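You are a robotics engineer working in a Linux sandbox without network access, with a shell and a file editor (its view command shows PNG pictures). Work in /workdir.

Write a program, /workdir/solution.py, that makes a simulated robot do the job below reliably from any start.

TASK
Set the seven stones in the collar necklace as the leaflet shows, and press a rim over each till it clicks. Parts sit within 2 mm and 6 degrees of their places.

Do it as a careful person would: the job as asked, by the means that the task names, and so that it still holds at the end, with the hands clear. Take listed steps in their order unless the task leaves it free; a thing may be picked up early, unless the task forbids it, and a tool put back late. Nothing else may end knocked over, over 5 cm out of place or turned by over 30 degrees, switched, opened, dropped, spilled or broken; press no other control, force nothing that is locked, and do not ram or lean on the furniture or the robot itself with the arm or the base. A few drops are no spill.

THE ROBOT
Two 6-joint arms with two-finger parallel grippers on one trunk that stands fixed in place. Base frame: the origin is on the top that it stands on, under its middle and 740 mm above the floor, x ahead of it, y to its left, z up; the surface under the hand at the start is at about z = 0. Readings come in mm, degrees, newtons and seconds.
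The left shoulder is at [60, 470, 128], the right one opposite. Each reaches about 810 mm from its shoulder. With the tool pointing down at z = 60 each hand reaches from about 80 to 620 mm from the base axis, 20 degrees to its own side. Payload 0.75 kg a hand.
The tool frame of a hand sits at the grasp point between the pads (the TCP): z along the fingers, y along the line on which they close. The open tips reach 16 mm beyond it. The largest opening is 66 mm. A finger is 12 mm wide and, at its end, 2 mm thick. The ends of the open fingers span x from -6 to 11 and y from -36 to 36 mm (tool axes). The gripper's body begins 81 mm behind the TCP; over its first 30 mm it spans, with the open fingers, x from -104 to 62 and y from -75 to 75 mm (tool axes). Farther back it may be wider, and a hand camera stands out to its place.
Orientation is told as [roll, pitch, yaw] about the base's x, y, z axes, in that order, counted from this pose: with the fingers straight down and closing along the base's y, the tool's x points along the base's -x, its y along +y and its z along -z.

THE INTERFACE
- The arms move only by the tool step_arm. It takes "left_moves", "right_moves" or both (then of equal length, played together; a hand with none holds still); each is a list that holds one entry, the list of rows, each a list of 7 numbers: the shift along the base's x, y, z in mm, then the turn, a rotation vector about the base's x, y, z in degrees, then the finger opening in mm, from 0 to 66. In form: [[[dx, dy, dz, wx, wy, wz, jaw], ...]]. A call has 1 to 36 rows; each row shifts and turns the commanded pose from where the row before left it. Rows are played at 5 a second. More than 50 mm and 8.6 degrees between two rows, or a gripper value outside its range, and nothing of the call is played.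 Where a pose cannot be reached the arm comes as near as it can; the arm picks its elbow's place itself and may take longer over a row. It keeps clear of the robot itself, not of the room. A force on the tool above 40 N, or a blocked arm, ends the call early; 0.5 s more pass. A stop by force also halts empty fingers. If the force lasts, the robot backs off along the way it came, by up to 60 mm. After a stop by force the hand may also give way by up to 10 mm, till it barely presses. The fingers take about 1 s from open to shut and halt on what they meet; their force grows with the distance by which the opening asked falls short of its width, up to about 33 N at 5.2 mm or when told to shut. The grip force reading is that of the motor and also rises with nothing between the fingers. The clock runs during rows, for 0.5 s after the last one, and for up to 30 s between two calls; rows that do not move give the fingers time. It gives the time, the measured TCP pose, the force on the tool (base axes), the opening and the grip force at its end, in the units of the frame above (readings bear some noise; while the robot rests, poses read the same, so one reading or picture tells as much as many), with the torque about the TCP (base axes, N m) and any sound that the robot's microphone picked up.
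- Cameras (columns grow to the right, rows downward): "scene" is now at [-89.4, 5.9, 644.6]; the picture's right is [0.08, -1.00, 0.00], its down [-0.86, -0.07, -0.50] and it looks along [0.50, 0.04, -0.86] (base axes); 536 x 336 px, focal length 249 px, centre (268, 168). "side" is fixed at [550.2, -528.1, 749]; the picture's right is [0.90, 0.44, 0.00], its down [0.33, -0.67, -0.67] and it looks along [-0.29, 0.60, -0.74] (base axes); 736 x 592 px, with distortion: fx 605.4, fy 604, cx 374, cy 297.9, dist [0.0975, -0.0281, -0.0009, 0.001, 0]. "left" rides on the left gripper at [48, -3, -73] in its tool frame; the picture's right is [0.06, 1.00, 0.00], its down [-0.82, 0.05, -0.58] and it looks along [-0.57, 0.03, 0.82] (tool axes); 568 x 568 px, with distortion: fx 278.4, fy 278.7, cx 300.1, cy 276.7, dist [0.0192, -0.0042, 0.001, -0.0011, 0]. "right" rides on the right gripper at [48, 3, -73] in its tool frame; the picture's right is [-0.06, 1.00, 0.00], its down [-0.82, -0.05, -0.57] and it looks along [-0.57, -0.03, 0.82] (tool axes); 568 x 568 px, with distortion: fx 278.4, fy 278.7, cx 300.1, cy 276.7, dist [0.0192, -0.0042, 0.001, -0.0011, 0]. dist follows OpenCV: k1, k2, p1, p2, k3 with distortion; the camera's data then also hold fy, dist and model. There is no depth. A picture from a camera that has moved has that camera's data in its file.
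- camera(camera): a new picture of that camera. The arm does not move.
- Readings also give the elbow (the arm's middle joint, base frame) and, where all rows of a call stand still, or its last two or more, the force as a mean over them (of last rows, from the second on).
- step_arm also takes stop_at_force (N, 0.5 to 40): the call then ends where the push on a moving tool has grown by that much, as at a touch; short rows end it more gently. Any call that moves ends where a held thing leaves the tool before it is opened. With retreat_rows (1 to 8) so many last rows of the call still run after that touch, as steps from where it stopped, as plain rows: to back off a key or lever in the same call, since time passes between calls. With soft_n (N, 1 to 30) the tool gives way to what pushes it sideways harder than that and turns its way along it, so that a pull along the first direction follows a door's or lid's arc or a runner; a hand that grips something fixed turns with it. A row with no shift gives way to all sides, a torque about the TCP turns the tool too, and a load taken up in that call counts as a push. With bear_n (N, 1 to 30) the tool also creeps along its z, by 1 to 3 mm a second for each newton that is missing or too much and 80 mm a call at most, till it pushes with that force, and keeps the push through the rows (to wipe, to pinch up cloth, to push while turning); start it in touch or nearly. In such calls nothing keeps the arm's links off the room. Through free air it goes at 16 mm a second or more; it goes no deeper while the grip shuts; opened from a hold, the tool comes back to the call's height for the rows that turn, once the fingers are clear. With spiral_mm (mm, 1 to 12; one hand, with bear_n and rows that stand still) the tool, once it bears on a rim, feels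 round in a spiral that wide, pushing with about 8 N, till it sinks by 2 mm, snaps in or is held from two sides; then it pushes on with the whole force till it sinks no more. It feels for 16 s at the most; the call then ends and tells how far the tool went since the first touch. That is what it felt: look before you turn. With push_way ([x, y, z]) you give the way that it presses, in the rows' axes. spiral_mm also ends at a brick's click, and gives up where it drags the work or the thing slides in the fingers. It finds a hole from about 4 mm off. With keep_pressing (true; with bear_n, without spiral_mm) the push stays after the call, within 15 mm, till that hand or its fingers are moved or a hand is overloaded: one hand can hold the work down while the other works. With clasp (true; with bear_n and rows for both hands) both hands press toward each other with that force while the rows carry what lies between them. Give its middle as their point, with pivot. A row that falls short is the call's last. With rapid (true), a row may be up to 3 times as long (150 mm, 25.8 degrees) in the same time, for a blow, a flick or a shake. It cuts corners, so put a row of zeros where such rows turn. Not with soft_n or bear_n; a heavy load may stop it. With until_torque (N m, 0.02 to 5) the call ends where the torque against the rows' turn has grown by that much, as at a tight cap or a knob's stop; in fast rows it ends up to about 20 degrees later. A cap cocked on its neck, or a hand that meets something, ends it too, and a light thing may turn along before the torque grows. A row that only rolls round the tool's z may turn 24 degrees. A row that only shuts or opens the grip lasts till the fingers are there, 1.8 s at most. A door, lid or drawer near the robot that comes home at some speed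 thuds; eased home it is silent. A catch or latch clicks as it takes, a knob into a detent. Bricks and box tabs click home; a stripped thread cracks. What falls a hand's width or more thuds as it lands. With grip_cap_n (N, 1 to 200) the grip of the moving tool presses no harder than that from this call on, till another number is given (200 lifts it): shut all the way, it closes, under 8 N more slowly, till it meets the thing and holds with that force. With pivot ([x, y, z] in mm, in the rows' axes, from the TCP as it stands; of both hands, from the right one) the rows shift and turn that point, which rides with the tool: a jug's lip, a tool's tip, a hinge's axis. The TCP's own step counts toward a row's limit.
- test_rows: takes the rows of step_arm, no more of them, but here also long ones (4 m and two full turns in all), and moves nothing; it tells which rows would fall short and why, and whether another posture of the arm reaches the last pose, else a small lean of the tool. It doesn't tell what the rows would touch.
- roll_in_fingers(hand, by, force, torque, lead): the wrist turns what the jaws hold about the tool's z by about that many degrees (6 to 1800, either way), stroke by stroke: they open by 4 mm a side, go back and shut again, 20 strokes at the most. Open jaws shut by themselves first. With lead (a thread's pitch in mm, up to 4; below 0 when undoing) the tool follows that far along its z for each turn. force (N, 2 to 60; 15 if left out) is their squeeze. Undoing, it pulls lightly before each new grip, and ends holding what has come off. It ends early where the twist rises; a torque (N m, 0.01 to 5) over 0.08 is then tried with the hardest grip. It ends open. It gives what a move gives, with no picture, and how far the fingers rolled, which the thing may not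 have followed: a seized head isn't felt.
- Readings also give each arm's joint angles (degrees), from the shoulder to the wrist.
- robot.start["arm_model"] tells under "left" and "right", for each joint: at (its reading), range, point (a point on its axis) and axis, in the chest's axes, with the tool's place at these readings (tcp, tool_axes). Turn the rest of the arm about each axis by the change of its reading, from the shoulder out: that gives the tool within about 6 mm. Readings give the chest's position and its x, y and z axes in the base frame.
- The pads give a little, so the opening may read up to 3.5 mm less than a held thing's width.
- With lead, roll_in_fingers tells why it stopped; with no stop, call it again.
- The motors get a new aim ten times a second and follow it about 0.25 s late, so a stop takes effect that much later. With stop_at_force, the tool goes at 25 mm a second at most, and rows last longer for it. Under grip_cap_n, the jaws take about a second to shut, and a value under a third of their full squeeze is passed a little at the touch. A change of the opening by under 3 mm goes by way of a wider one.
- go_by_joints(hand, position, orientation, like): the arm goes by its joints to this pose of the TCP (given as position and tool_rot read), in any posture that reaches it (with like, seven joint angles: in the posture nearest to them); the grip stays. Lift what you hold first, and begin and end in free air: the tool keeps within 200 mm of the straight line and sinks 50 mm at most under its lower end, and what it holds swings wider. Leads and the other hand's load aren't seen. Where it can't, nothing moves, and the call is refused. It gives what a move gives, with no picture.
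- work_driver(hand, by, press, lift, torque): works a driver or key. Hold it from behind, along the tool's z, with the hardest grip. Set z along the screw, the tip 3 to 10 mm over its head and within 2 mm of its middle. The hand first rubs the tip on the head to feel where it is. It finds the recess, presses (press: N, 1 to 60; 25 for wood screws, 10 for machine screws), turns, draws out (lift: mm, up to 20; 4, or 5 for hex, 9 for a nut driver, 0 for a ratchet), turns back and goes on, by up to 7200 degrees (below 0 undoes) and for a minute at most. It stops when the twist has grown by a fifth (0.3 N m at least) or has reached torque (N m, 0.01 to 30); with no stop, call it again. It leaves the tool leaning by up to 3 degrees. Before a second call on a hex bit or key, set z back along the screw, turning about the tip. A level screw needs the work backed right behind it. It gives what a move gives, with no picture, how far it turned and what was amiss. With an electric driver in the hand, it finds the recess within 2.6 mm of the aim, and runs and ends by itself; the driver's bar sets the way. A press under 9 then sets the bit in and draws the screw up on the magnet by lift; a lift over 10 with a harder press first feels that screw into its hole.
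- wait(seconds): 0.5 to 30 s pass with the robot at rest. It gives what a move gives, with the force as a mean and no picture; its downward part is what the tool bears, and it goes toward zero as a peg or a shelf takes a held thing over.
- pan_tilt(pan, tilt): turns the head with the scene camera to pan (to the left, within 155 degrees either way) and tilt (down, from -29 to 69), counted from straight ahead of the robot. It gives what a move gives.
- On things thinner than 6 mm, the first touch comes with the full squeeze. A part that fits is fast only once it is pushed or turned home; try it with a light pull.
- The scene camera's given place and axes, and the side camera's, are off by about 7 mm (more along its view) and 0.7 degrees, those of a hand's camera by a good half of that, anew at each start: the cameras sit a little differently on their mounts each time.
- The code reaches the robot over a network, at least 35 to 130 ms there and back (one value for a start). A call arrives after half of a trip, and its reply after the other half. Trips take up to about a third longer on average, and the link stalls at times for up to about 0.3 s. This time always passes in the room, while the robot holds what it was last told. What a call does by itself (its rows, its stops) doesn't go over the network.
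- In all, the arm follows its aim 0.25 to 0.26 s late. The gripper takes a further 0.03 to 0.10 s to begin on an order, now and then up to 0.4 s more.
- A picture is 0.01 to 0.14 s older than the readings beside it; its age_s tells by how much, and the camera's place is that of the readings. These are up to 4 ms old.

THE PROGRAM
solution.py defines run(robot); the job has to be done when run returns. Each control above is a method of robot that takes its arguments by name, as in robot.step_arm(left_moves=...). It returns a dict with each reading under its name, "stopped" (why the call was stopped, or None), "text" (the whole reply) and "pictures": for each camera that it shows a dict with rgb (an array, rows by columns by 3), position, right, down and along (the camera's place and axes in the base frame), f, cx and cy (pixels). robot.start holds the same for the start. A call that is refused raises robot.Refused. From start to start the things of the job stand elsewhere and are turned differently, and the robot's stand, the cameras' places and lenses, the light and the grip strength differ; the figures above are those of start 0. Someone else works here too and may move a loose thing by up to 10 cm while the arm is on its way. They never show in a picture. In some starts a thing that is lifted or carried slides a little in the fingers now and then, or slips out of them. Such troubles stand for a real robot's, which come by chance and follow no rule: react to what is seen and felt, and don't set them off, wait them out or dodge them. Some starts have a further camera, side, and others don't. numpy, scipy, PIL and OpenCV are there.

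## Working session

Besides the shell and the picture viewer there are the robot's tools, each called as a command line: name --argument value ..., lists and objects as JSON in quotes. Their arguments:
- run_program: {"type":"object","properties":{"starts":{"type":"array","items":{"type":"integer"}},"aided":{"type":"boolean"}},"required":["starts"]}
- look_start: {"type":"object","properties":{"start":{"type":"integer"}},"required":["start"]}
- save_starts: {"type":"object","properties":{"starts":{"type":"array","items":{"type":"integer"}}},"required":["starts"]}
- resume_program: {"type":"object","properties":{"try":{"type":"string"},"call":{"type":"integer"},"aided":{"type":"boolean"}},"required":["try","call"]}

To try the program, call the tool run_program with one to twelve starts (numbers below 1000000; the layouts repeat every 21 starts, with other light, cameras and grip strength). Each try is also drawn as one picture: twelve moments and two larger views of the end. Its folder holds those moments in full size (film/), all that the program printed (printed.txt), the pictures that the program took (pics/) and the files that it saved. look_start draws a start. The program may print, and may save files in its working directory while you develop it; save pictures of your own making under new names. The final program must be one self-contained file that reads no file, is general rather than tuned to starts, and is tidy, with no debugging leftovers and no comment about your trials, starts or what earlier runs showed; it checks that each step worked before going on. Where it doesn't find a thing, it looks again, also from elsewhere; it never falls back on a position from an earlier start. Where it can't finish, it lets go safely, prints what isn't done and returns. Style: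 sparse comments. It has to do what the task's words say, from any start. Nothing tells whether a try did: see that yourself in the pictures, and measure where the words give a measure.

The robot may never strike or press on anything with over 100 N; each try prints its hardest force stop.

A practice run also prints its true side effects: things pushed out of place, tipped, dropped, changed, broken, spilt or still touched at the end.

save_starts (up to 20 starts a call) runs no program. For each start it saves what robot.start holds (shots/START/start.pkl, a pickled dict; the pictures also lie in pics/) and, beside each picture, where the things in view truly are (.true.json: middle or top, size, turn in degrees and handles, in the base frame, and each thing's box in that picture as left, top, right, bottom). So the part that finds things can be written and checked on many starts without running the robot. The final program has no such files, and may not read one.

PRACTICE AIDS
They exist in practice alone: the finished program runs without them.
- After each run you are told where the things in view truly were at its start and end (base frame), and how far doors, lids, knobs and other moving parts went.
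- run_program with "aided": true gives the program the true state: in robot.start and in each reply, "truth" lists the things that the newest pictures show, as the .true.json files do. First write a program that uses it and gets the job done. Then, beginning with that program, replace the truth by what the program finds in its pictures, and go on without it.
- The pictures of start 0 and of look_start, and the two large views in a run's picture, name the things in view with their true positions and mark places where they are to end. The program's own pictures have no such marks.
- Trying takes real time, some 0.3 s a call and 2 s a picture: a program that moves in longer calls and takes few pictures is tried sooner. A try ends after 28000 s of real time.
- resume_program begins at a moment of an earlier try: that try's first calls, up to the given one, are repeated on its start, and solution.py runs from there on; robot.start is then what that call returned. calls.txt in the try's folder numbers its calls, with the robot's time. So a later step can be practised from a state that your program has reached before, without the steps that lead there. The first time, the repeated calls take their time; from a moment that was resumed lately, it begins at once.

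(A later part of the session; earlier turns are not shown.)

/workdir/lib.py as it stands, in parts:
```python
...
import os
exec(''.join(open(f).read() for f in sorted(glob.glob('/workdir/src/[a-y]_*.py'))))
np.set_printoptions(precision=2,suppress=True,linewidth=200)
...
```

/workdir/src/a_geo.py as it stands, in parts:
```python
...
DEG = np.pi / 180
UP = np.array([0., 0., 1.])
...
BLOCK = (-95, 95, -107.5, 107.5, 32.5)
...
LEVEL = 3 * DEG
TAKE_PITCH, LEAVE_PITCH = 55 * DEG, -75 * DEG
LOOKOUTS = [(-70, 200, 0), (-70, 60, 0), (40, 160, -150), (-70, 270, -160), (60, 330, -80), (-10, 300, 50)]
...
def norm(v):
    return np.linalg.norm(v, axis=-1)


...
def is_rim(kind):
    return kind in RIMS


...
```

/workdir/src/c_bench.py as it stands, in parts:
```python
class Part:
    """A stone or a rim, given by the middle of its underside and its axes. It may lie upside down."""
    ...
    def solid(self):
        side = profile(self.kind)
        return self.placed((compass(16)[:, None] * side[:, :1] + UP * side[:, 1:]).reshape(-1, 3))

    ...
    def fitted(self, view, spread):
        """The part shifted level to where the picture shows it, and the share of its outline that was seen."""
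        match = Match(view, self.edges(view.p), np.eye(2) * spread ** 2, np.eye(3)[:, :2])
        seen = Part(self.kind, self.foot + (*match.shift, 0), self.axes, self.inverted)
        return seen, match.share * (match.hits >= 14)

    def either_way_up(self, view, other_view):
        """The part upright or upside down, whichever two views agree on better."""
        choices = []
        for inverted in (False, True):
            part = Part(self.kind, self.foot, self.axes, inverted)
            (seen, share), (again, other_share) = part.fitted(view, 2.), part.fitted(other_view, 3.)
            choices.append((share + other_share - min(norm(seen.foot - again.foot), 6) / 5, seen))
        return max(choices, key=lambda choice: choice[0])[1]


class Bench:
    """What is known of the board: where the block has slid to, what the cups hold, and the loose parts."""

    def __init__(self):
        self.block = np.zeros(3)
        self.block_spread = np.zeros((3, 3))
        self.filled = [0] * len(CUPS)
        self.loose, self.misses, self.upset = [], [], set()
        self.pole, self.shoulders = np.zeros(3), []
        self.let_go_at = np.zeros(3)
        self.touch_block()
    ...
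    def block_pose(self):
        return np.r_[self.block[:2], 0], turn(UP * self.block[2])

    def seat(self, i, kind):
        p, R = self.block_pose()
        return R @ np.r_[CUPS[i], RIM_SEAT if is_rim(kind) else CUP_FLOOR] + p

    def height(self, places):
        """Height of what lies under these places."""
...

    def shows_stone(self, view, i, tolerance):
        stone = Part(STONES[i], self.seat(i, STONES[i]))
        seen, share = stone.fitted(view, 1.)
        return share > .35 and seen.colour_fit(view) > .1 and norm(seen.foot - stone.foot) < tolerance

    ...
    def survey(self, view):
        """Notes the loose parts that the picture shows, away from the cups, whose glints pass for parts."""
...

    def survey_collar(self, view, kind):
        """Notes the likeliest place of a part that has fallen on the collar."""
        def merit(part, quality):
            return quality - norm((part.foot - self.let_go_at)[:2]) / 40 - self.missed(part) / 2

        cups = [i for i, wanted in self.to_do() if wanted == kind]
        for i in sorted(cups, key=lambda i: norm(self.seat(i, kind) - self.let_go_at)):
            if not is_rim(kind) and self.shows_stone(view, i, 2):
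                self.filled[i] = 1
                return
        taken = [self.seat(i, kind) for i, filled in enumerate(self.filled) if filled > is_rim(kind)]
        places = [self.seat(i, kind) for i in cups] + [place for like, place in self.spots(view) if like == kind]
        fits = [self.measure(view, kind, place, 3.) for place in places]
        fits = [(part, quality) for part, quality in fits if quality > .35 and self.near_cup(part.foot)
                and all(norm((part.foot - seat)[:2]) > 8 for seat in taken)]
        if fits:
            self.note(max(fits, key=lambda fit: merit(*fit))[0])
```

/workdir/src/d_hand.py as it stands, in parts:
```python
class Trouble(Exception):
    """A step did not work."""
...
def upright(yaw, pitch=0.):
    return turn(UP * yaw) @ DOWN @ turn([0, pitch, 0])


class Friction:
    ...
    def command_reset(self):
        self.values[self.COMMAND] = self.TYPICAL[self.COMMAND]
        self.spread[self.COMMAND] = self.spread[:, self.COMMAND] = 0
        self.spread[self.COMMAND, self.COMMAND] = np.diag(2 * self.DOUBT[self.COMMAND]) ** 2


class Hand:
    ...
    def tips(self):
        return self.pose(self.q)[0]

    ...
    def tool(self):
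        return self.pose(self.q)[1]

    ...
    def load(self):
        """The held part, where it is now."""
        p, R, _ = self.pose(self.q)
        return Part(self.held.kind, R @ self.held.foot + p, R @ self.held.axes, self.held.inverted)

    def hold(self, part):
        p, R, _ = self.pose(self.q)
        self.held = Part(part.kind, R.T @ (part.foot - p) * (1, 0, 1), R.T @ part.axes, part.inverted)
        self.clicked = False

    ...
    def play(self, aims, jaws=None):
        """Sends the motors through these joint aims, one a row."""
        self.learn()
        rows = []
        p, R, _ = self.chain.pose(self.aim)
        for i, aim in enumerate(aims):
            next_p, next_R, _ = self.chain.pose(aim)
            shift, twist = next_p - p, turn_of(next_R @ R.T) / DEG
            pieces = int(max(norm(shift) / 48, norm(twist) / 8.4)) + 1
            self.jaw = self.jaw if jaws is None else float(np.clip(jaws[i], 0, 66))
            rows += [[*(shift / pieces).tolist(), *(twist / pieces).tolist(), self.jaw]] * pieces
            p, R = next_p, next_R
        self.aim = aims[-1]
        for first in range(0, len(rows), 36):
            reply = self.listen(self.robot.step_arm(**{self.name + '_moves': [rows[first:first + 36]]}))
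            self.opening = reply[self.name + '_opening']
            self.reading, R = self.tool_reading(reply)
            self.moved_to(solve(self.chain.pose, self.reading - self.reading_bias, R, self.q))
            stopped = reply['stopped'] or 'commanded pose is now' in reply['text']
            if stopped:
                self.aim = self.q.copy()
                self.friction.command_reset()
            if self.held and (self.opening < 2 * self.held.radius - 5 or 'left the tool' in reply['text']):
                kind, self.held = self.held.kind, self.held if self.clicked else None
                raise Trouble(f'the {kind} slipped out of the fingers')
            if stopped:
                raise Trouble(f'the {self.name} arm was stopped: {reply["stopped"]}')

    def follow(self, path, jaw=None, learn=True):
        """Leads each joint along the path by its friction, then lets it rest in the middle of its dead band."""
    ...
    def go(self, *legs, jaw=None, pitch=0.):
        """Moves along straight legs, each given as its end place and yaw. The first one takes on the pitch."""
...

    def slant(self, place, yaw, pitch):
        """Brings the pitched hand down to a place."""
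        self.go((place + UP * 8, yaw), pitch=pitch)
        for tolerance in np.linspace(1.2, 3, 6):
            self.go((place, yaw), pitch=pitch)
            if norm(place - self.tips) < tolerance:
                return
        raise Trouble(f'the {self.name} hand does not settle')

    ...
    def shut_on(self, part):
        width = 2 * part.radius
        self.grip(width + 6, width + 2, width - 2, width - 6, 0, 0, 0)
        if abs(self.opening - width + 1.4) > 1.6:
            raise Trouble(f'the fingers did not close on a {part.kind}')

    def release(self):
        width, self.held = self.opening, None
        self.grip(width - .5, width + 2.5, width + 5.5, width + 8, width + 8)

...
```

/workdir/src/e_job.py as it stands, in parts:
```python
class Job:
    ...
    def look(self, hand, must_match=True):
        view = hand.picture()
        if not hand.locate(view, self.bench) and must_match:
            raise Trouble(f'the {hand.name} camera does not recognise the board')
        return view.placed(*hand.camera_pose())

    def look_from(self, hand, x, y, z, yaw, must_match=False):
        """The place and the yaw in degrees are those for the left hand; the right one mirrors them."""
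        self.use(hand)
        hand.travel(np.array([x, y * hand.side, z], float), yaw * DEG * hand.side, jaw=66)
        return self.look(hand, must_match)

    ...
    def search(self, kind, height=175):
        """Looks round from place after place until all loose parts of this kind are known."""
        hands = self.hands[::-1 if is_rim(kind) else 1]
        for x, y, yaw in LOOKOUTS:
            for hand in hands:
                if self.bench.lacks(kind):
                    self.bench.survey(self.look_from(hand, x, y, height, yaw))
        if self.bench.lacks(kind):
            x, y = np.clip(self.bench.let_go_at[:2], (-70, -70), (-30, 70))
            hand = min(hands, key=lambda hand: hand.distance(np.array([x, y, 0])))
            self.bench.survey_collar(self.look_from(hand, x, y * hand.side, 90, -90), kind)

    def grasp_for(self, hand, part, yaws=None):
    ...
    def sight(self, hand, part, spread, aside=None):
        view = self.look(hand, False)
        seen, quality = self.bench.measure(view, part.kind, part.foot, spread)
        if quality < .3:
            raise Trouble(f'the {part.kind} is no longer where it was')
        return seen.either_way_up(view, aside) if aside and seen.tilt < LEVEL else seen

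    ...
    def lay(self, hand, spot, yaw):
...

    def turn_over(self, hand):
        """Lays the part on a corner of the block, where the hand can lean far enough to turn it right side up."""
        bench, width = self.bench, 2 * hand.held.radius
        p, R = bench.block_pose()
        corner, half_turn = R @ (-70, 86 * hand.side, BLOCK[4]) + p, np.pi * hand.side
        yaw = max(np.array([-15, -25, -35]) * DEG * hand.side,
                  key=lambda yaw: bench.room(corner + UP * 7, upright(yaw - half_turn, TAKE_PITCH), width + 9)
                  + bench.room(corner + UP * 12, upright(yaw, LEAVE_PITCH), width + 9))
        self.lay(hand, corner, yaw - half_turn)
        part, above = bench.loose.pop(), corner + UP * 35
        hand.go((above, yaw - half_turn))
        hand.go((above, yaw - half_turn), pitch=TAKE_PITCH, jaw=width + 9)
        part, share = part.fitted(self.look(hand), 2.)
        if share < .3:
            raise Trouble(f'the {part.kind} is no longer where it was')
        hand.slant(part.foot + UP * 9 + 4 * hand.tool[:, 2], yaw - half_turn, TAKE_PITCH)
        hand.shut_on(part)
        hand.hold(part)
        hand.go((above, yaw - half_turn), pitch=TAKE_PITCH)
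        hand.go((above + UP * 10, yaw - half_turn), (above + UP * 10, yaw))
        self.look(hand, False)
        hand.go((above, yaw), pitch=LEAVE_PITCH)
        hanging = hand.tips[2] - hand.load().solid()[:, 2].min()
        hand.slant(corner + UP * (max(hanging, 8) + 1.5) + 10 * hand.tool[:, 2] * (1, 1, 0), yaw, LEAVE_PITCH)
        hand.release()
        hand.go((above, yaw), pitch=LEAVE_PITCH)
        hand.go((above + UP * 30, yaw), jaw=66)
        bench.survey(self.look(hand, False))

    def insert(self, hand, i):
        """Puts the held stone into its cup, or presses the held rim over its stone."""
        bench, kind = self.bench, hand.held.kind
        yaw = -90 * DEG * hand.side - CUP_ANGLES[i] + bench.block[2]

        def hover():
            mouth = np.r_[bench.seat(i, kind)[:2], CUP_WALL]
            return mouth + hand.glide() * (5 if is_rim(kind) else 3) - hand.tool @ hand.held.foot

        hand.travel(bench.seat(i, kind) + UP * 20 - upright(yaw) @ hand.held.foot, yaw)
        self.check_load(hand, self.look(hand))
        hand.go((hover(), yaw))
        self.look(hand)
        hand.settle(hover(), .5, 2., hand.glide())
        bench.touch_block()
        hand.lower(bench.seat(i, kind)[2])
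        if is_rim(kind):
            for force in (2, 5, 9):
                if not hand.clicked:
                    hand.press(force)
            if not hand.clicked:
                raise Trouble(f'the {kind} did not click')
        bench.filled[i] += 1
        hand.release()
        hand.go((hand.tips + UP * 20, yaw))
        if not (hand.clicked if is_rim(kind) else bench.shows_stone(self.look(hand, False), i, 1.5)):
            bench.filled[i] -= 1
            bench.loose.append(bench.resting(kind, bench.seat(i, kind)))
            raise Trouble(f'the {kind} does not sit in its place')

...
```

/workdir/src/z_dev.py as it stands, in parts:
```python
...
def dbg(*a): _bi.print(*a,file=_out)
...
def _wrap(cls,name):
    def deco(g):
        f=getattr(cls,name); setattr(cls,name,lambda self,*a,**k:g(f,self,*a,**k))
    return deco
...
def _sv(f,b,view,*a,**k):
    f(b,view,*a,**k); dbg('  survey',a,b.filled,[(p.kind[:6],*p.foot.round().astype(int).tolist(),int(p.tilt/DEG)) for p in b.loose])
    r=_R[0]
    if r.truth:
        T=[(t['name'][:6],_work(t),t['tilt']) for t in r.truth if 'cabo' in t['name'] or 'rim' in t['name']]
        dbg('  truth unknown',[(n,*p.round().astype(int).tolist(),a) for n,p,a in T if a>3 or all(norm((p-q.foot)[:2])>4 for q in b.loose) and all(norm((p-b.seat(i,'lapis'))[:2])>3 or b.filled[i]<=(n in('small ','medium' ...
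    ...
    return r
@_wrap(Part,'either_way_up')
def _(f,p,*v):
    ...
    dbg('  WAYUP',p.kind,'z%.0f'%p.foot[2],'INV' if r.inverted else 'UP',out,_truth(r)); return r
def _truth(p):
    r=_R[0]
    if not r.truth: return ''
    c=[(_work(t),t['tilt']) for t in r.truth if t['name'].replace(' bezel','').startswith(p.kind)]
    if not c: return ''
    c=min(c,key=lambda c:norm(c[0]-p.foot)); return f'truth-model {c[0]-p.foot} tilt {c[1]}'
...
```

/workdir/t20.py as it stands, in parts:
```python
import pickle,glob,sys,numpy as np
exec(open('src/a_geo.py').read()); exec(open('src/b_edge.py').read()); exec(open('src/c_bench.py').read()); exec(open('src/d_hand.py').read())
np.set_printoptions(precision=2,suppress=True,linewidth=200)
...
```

View /workdir/pics/g3.png

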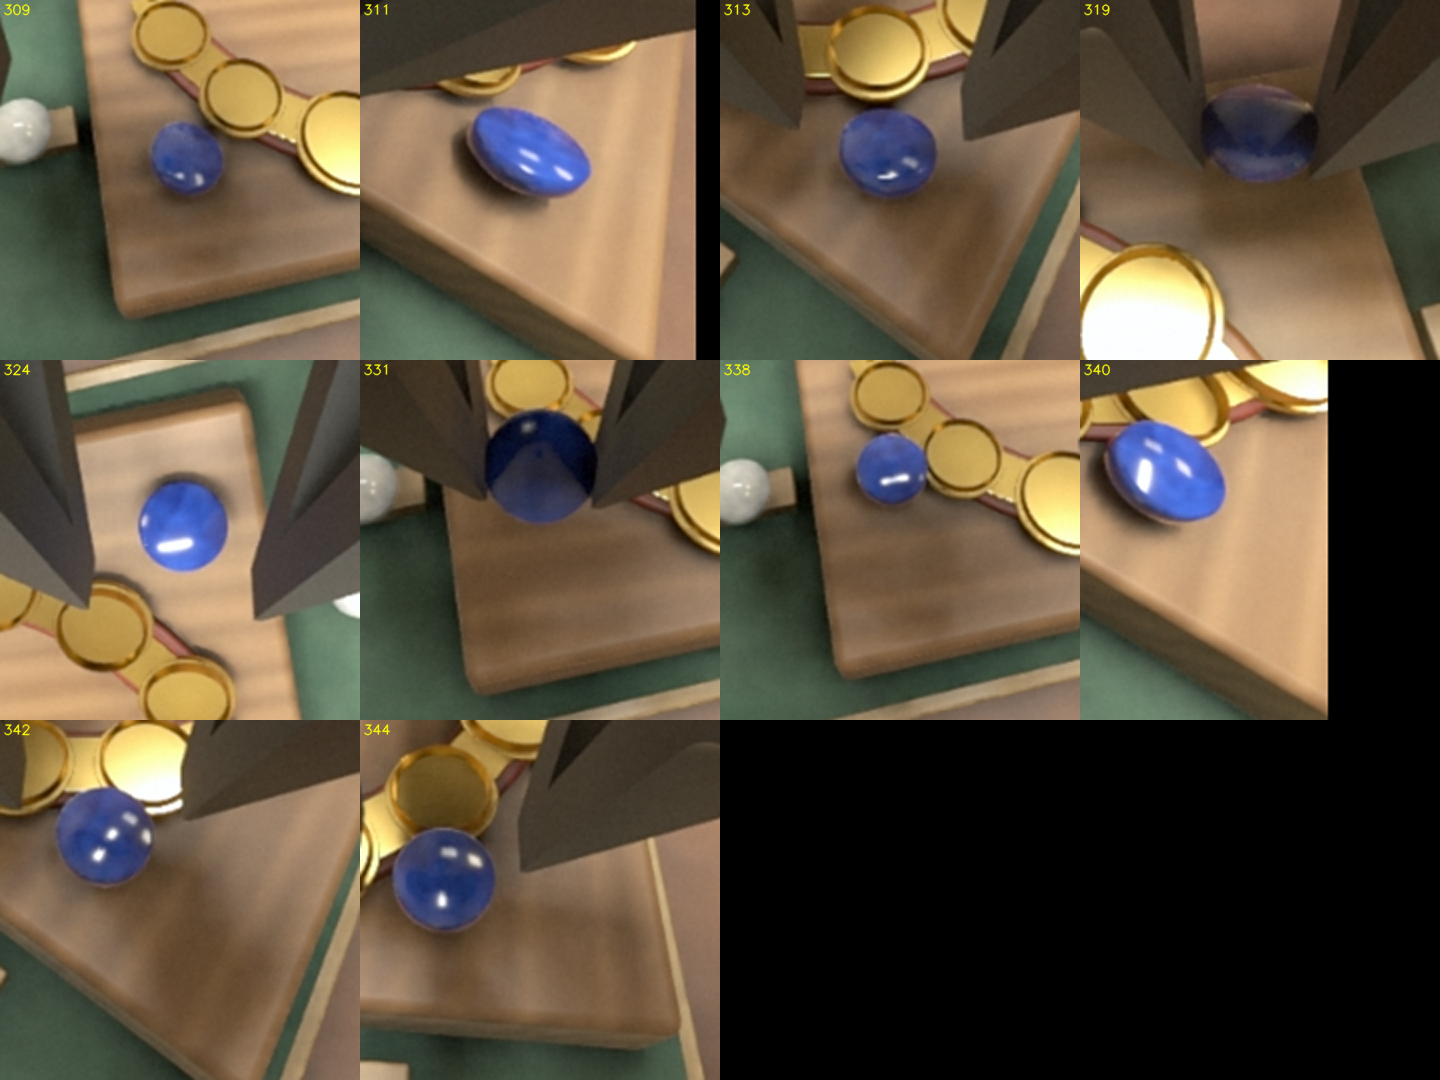

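```bash
cd /workdir; cat > ed.py <<'E'
def sub(f,a,b,n=1):
    s=open(f).read(); assert s.count(a)>=1,(f,a); open(f,'w').write(s.replace(a,b) if n==0 else s.replace(a,b,n))
A,B,C,D,E,Z=['/workdir/src/'+x for x in('a_geo.py','b_edge.py','c_bench.py','d_hand.py','e_job.py','z_dev.py')]
E
python - <<'EOF'
from ed import *
sub(A,"55 * DEG, -75 * DEG","57 * DEG, -77 * DEG")
s=open(C).read(); i=s.index("\n    def either_way_up"); j=s.index("\n\nclass Bench"); open(C,'w').write(s[:i]+s[j:])
sub(C,'''    def shows_stone(self''','''    def either_way_up(self, part, view, other_view):
        """The part upright or upside down, whichever two views agree on better."""
        upended = Part(part.kind, part.foot, part.axes, True)
        if not is_rim(part.kind):
            upended = Part(part.kind, [*part.foot[:2], self.height(part.foot)], inverted=True)
        choices = []
        for guess in (part, upended):
            (seen, share), (again, other_share) = guess.fitted(view, 2.), guess.fitted(other_view, 3.)
            choices.append((share + other_share - min(norm(seen.foot - again.foot), 6) / 5 + guess.tilt, seen))
        return max(choices, key=lambda choice: choice[0])[1]

    def shows_stone(self''')
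sub(C,'''    def survey_collar(self, view, kind):''','''    def survey_collar(self, view, other_view, kind):''')
sub(C,'''            if not is_rim(kind) and self.shows_stone(view, i, 2):
                self.filled[i] = 1
                return
''','''            if not is_rim(kind) and self.shows_stone(view, i, 2):
                if not self.either_way_up(Part(kind, self.seat(i, kind)), view, other_view).inverted:
                    self.filled[i] = 1
                    return
''')
sub(E,'''            self.bench.survey_collar(self.look_from(hand, x, y * hand.side, 90, -90), kind)
''','''            aside = self.look_from(hand, x - 70, y * hand.side, 90, -90)
            self.bench.survey_collar(self.look_from(hand, x, y * hand.side, 90, -90), aside, kind)
''')
sub(E,"return seen.either_way_up(view, aside) if aside and seen.tilt < LEVEL else seen","return self.bench.either_way_up(seen, view, aside) if aside else seen")
sub(D,'''            if stopped:
                self.aim = self.q.copy()
                self.friction.command_reset()
            if self.held and (self.opening < 2 * self.held.radius - 5 or 'left the tool' in reply['text']):
                kind, self.held = self.held.kind, self.held if self.clicked else None
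                raise Trouble(f'the {kind} slipped out of the fingers')
            if stopped:
                raise Trouble(f'the {self.name} arm was stopped: {reply["stopped"]}')
''','''            if stopped:
                self.aim = self.q.copy()
                self.friction.command_reset()
                break
        if self.held and (self.opening < 2 * self.held.radius - 5 or 'left the tool' in reply['text']):
            kind, self.held = self.held.kind, self.held if self.clicked else None
            raise Trouble(f'the {kind} slipped out of the fingers')
        if stopped:
            raise Trouble(f'the {self.name} arm was stopped: {reply["stopped"]}')
''')
sub(D,'''    def slant(self, place, yaw, pitch):''','''    def slant(self, place, yaw, pitch, tolerance):''')
sub(D,'''        for tolerance in np.linspace(1.2, 3, 6):
            self.go((place, yaw), pitch=pitch)
            if norm(place - self.tips) < tolerance:''','''        for slack in np.linspace(1, 2.5, 5):
            self.go((place, yaw), pitch=pitch)
            if norm(place - self.tips) < tolerance * slack:''')
s=open(E).read(); i=s.index("    def turn_over"); j=s.index("    def insert")
open(E,'w').write(s[:i]+'''    def turn_over(self, hand):
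        """Rights a part on a corner of the block, where the hand can lean far one way and then the other."""
        bench, radius = self.bench, hand.held.radius
        p, R = bench.block_pose()
        corner, opening = R @ (-72, (102 - radius) * hand.side, BLOCK[4]) + p, 2 * radius + 9
        above = corner + UP * 40

        def room(yaws):
            return (bench.room(corner + UP * 7, upright(yaws[0], TAKE_PITCH), opening)
                    + bench.room(corner + UP * 12, upright(yaws[1], LEAVE_PITCH), opening))

        take, leave = max(np.array([(-195, -15), (-205, -25), (-215, -35)]) * DEG * hand.side, key=room)
        self.lay(hand, corner, take)
        part = bench.loose.pop()
        hand.go((above, take))
        hand.go((above, take), pitch=TAKE_PITCH, jaw=opening)
        part, share = part.fitted(self.look(hand), 2.5)
        if share < .3:
            raise Trouble(f'the {part.kind} is no longer where it was')
        hand.slant(part.foot + UP * 9 + 4 * hand.tool[:, 2], take, TAKE_PITCH, 1.2)
        hand.shut_on(part)
        hand.hold(part)
        hand.go((above, take), pitch=TAKE_PITCH)
        hand.go((above, take), (above, leave))
        self.look(hand, False)
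        hand.go((above, leave), pitch=LEAVE_PITCH)
        hanging = max(8, hand.tips[2] - hand.load().solid()[:, 2].min())
        ahead = hand.tool[:, 2] * (1, 1, 0) * (radius - 5)
        hand.slant(corner + ahead + UP * (hanging + 1), leave, LEAVE_PITCH, 2.5)
        hand.release()
        hand.go((above, leave), pitch=LEAVE_PITCH)
        hand.go((above + UP * 25, leave), jaw=66)
        bench.let_go_at = corner
        bench.survey(self.look(hand, False))

'''+s[j:])
s=open(Z).read(); i=s.index("@_wrap(Part,'either_way_up')"); j=s.index("def _truth(p)")
open(Z,'w').write(s[:i]+'''@_wrap(Bench,'either_way_up')
def _(f,b,p,*v):
    r=f(b,p,*v); out=[]
    for q in (p,Part(p.kind,p.foot,p.axes,True) if is_rim(p.kind) else Part(p.kind,[*p.foot[:2],b.height(p.foot)],inverted=True)):
        (a,s),(c,t)=q.fitted(v[0],2.),q.fitted(v[1],3.); out.append('%.2f %.2f d%.1f m%.2f'%(s,t,norm(a.foot-c.foot),s+t-min(6,norm(a.foot-c.foot))/5+q.tilt))
    dbg('  WAYUP',p.kind,p.foot.round(),'mt%.0f'%(p.tilt/DEG),'INV' if r.inverted else 'UP',out,_truth(r)); return r
'''+s[j:])
sub(Z,"dbg('  survey',a,","dbg('  survey',a[1:],")
sub(Z,"DROP=0","DROP=1/160")
EOF
./mk.sh; sed -n '/def survey_collar/,$p' src/c_bench.py | head -30; grep -n "^class Bench" -B6 src/c_bench.py
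```

```text
    def survey_collar(self, view, other_view, kind):
        """Notes the likeliest place of a part that has fallen on the collar."""
        def merit(part, quality):
            return quality - norm((part.foot - self.let_go_at)[:2]) / 40 - self.missed(part) / 2

        cups = [i for i, wanted in self.to_do() if wanted == kind]
        for i in sorted(cups, key=lambda i: norm(self.seat(i, kind) - self.let_go_at)):
            if not is_rim(kind) and self.shows_stone(view, i, 2):
                if not self.either_way_up(Part(kind, self.seat(i, kind)), view, other_view).inverted:
                    self.filled[i] = 1
                    return
        taken = [self.seat(i, kind) for i, filled in enumerate(self.filled) if filled > is_rim(kind)]
        places = [self.seat(i, kind) for i in cups] + [place for like, place in self.spots(view) if like == kind]
        fits = [self.measure(view, kind, place, 3.) for place in places]
        fits = [(part, quality) for part, quality in fits if quality > .35 and self.near_cup(part.foot)
                and all(norm((part.foot - seat)[:2]) > 8 for seat in taken)]
        if fits:
            self.note(max(fits, key=lambda fit: merit(*fit))[0])
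46-        """The part shifted level to where the picture shows it, and the share of its outline that was seen."""
47-        match = Match(view, self.edges(view.p), np.eye(2) * spread ** 2, np.eye(3)[:, :2])
48-        seen = Part(self.kind, self.foot + (*match.shift, 0), self.axes, self.inverted)
49-        return seen, match.share * (match.hits >= 14)
50-
51-
52:class Bench:
```

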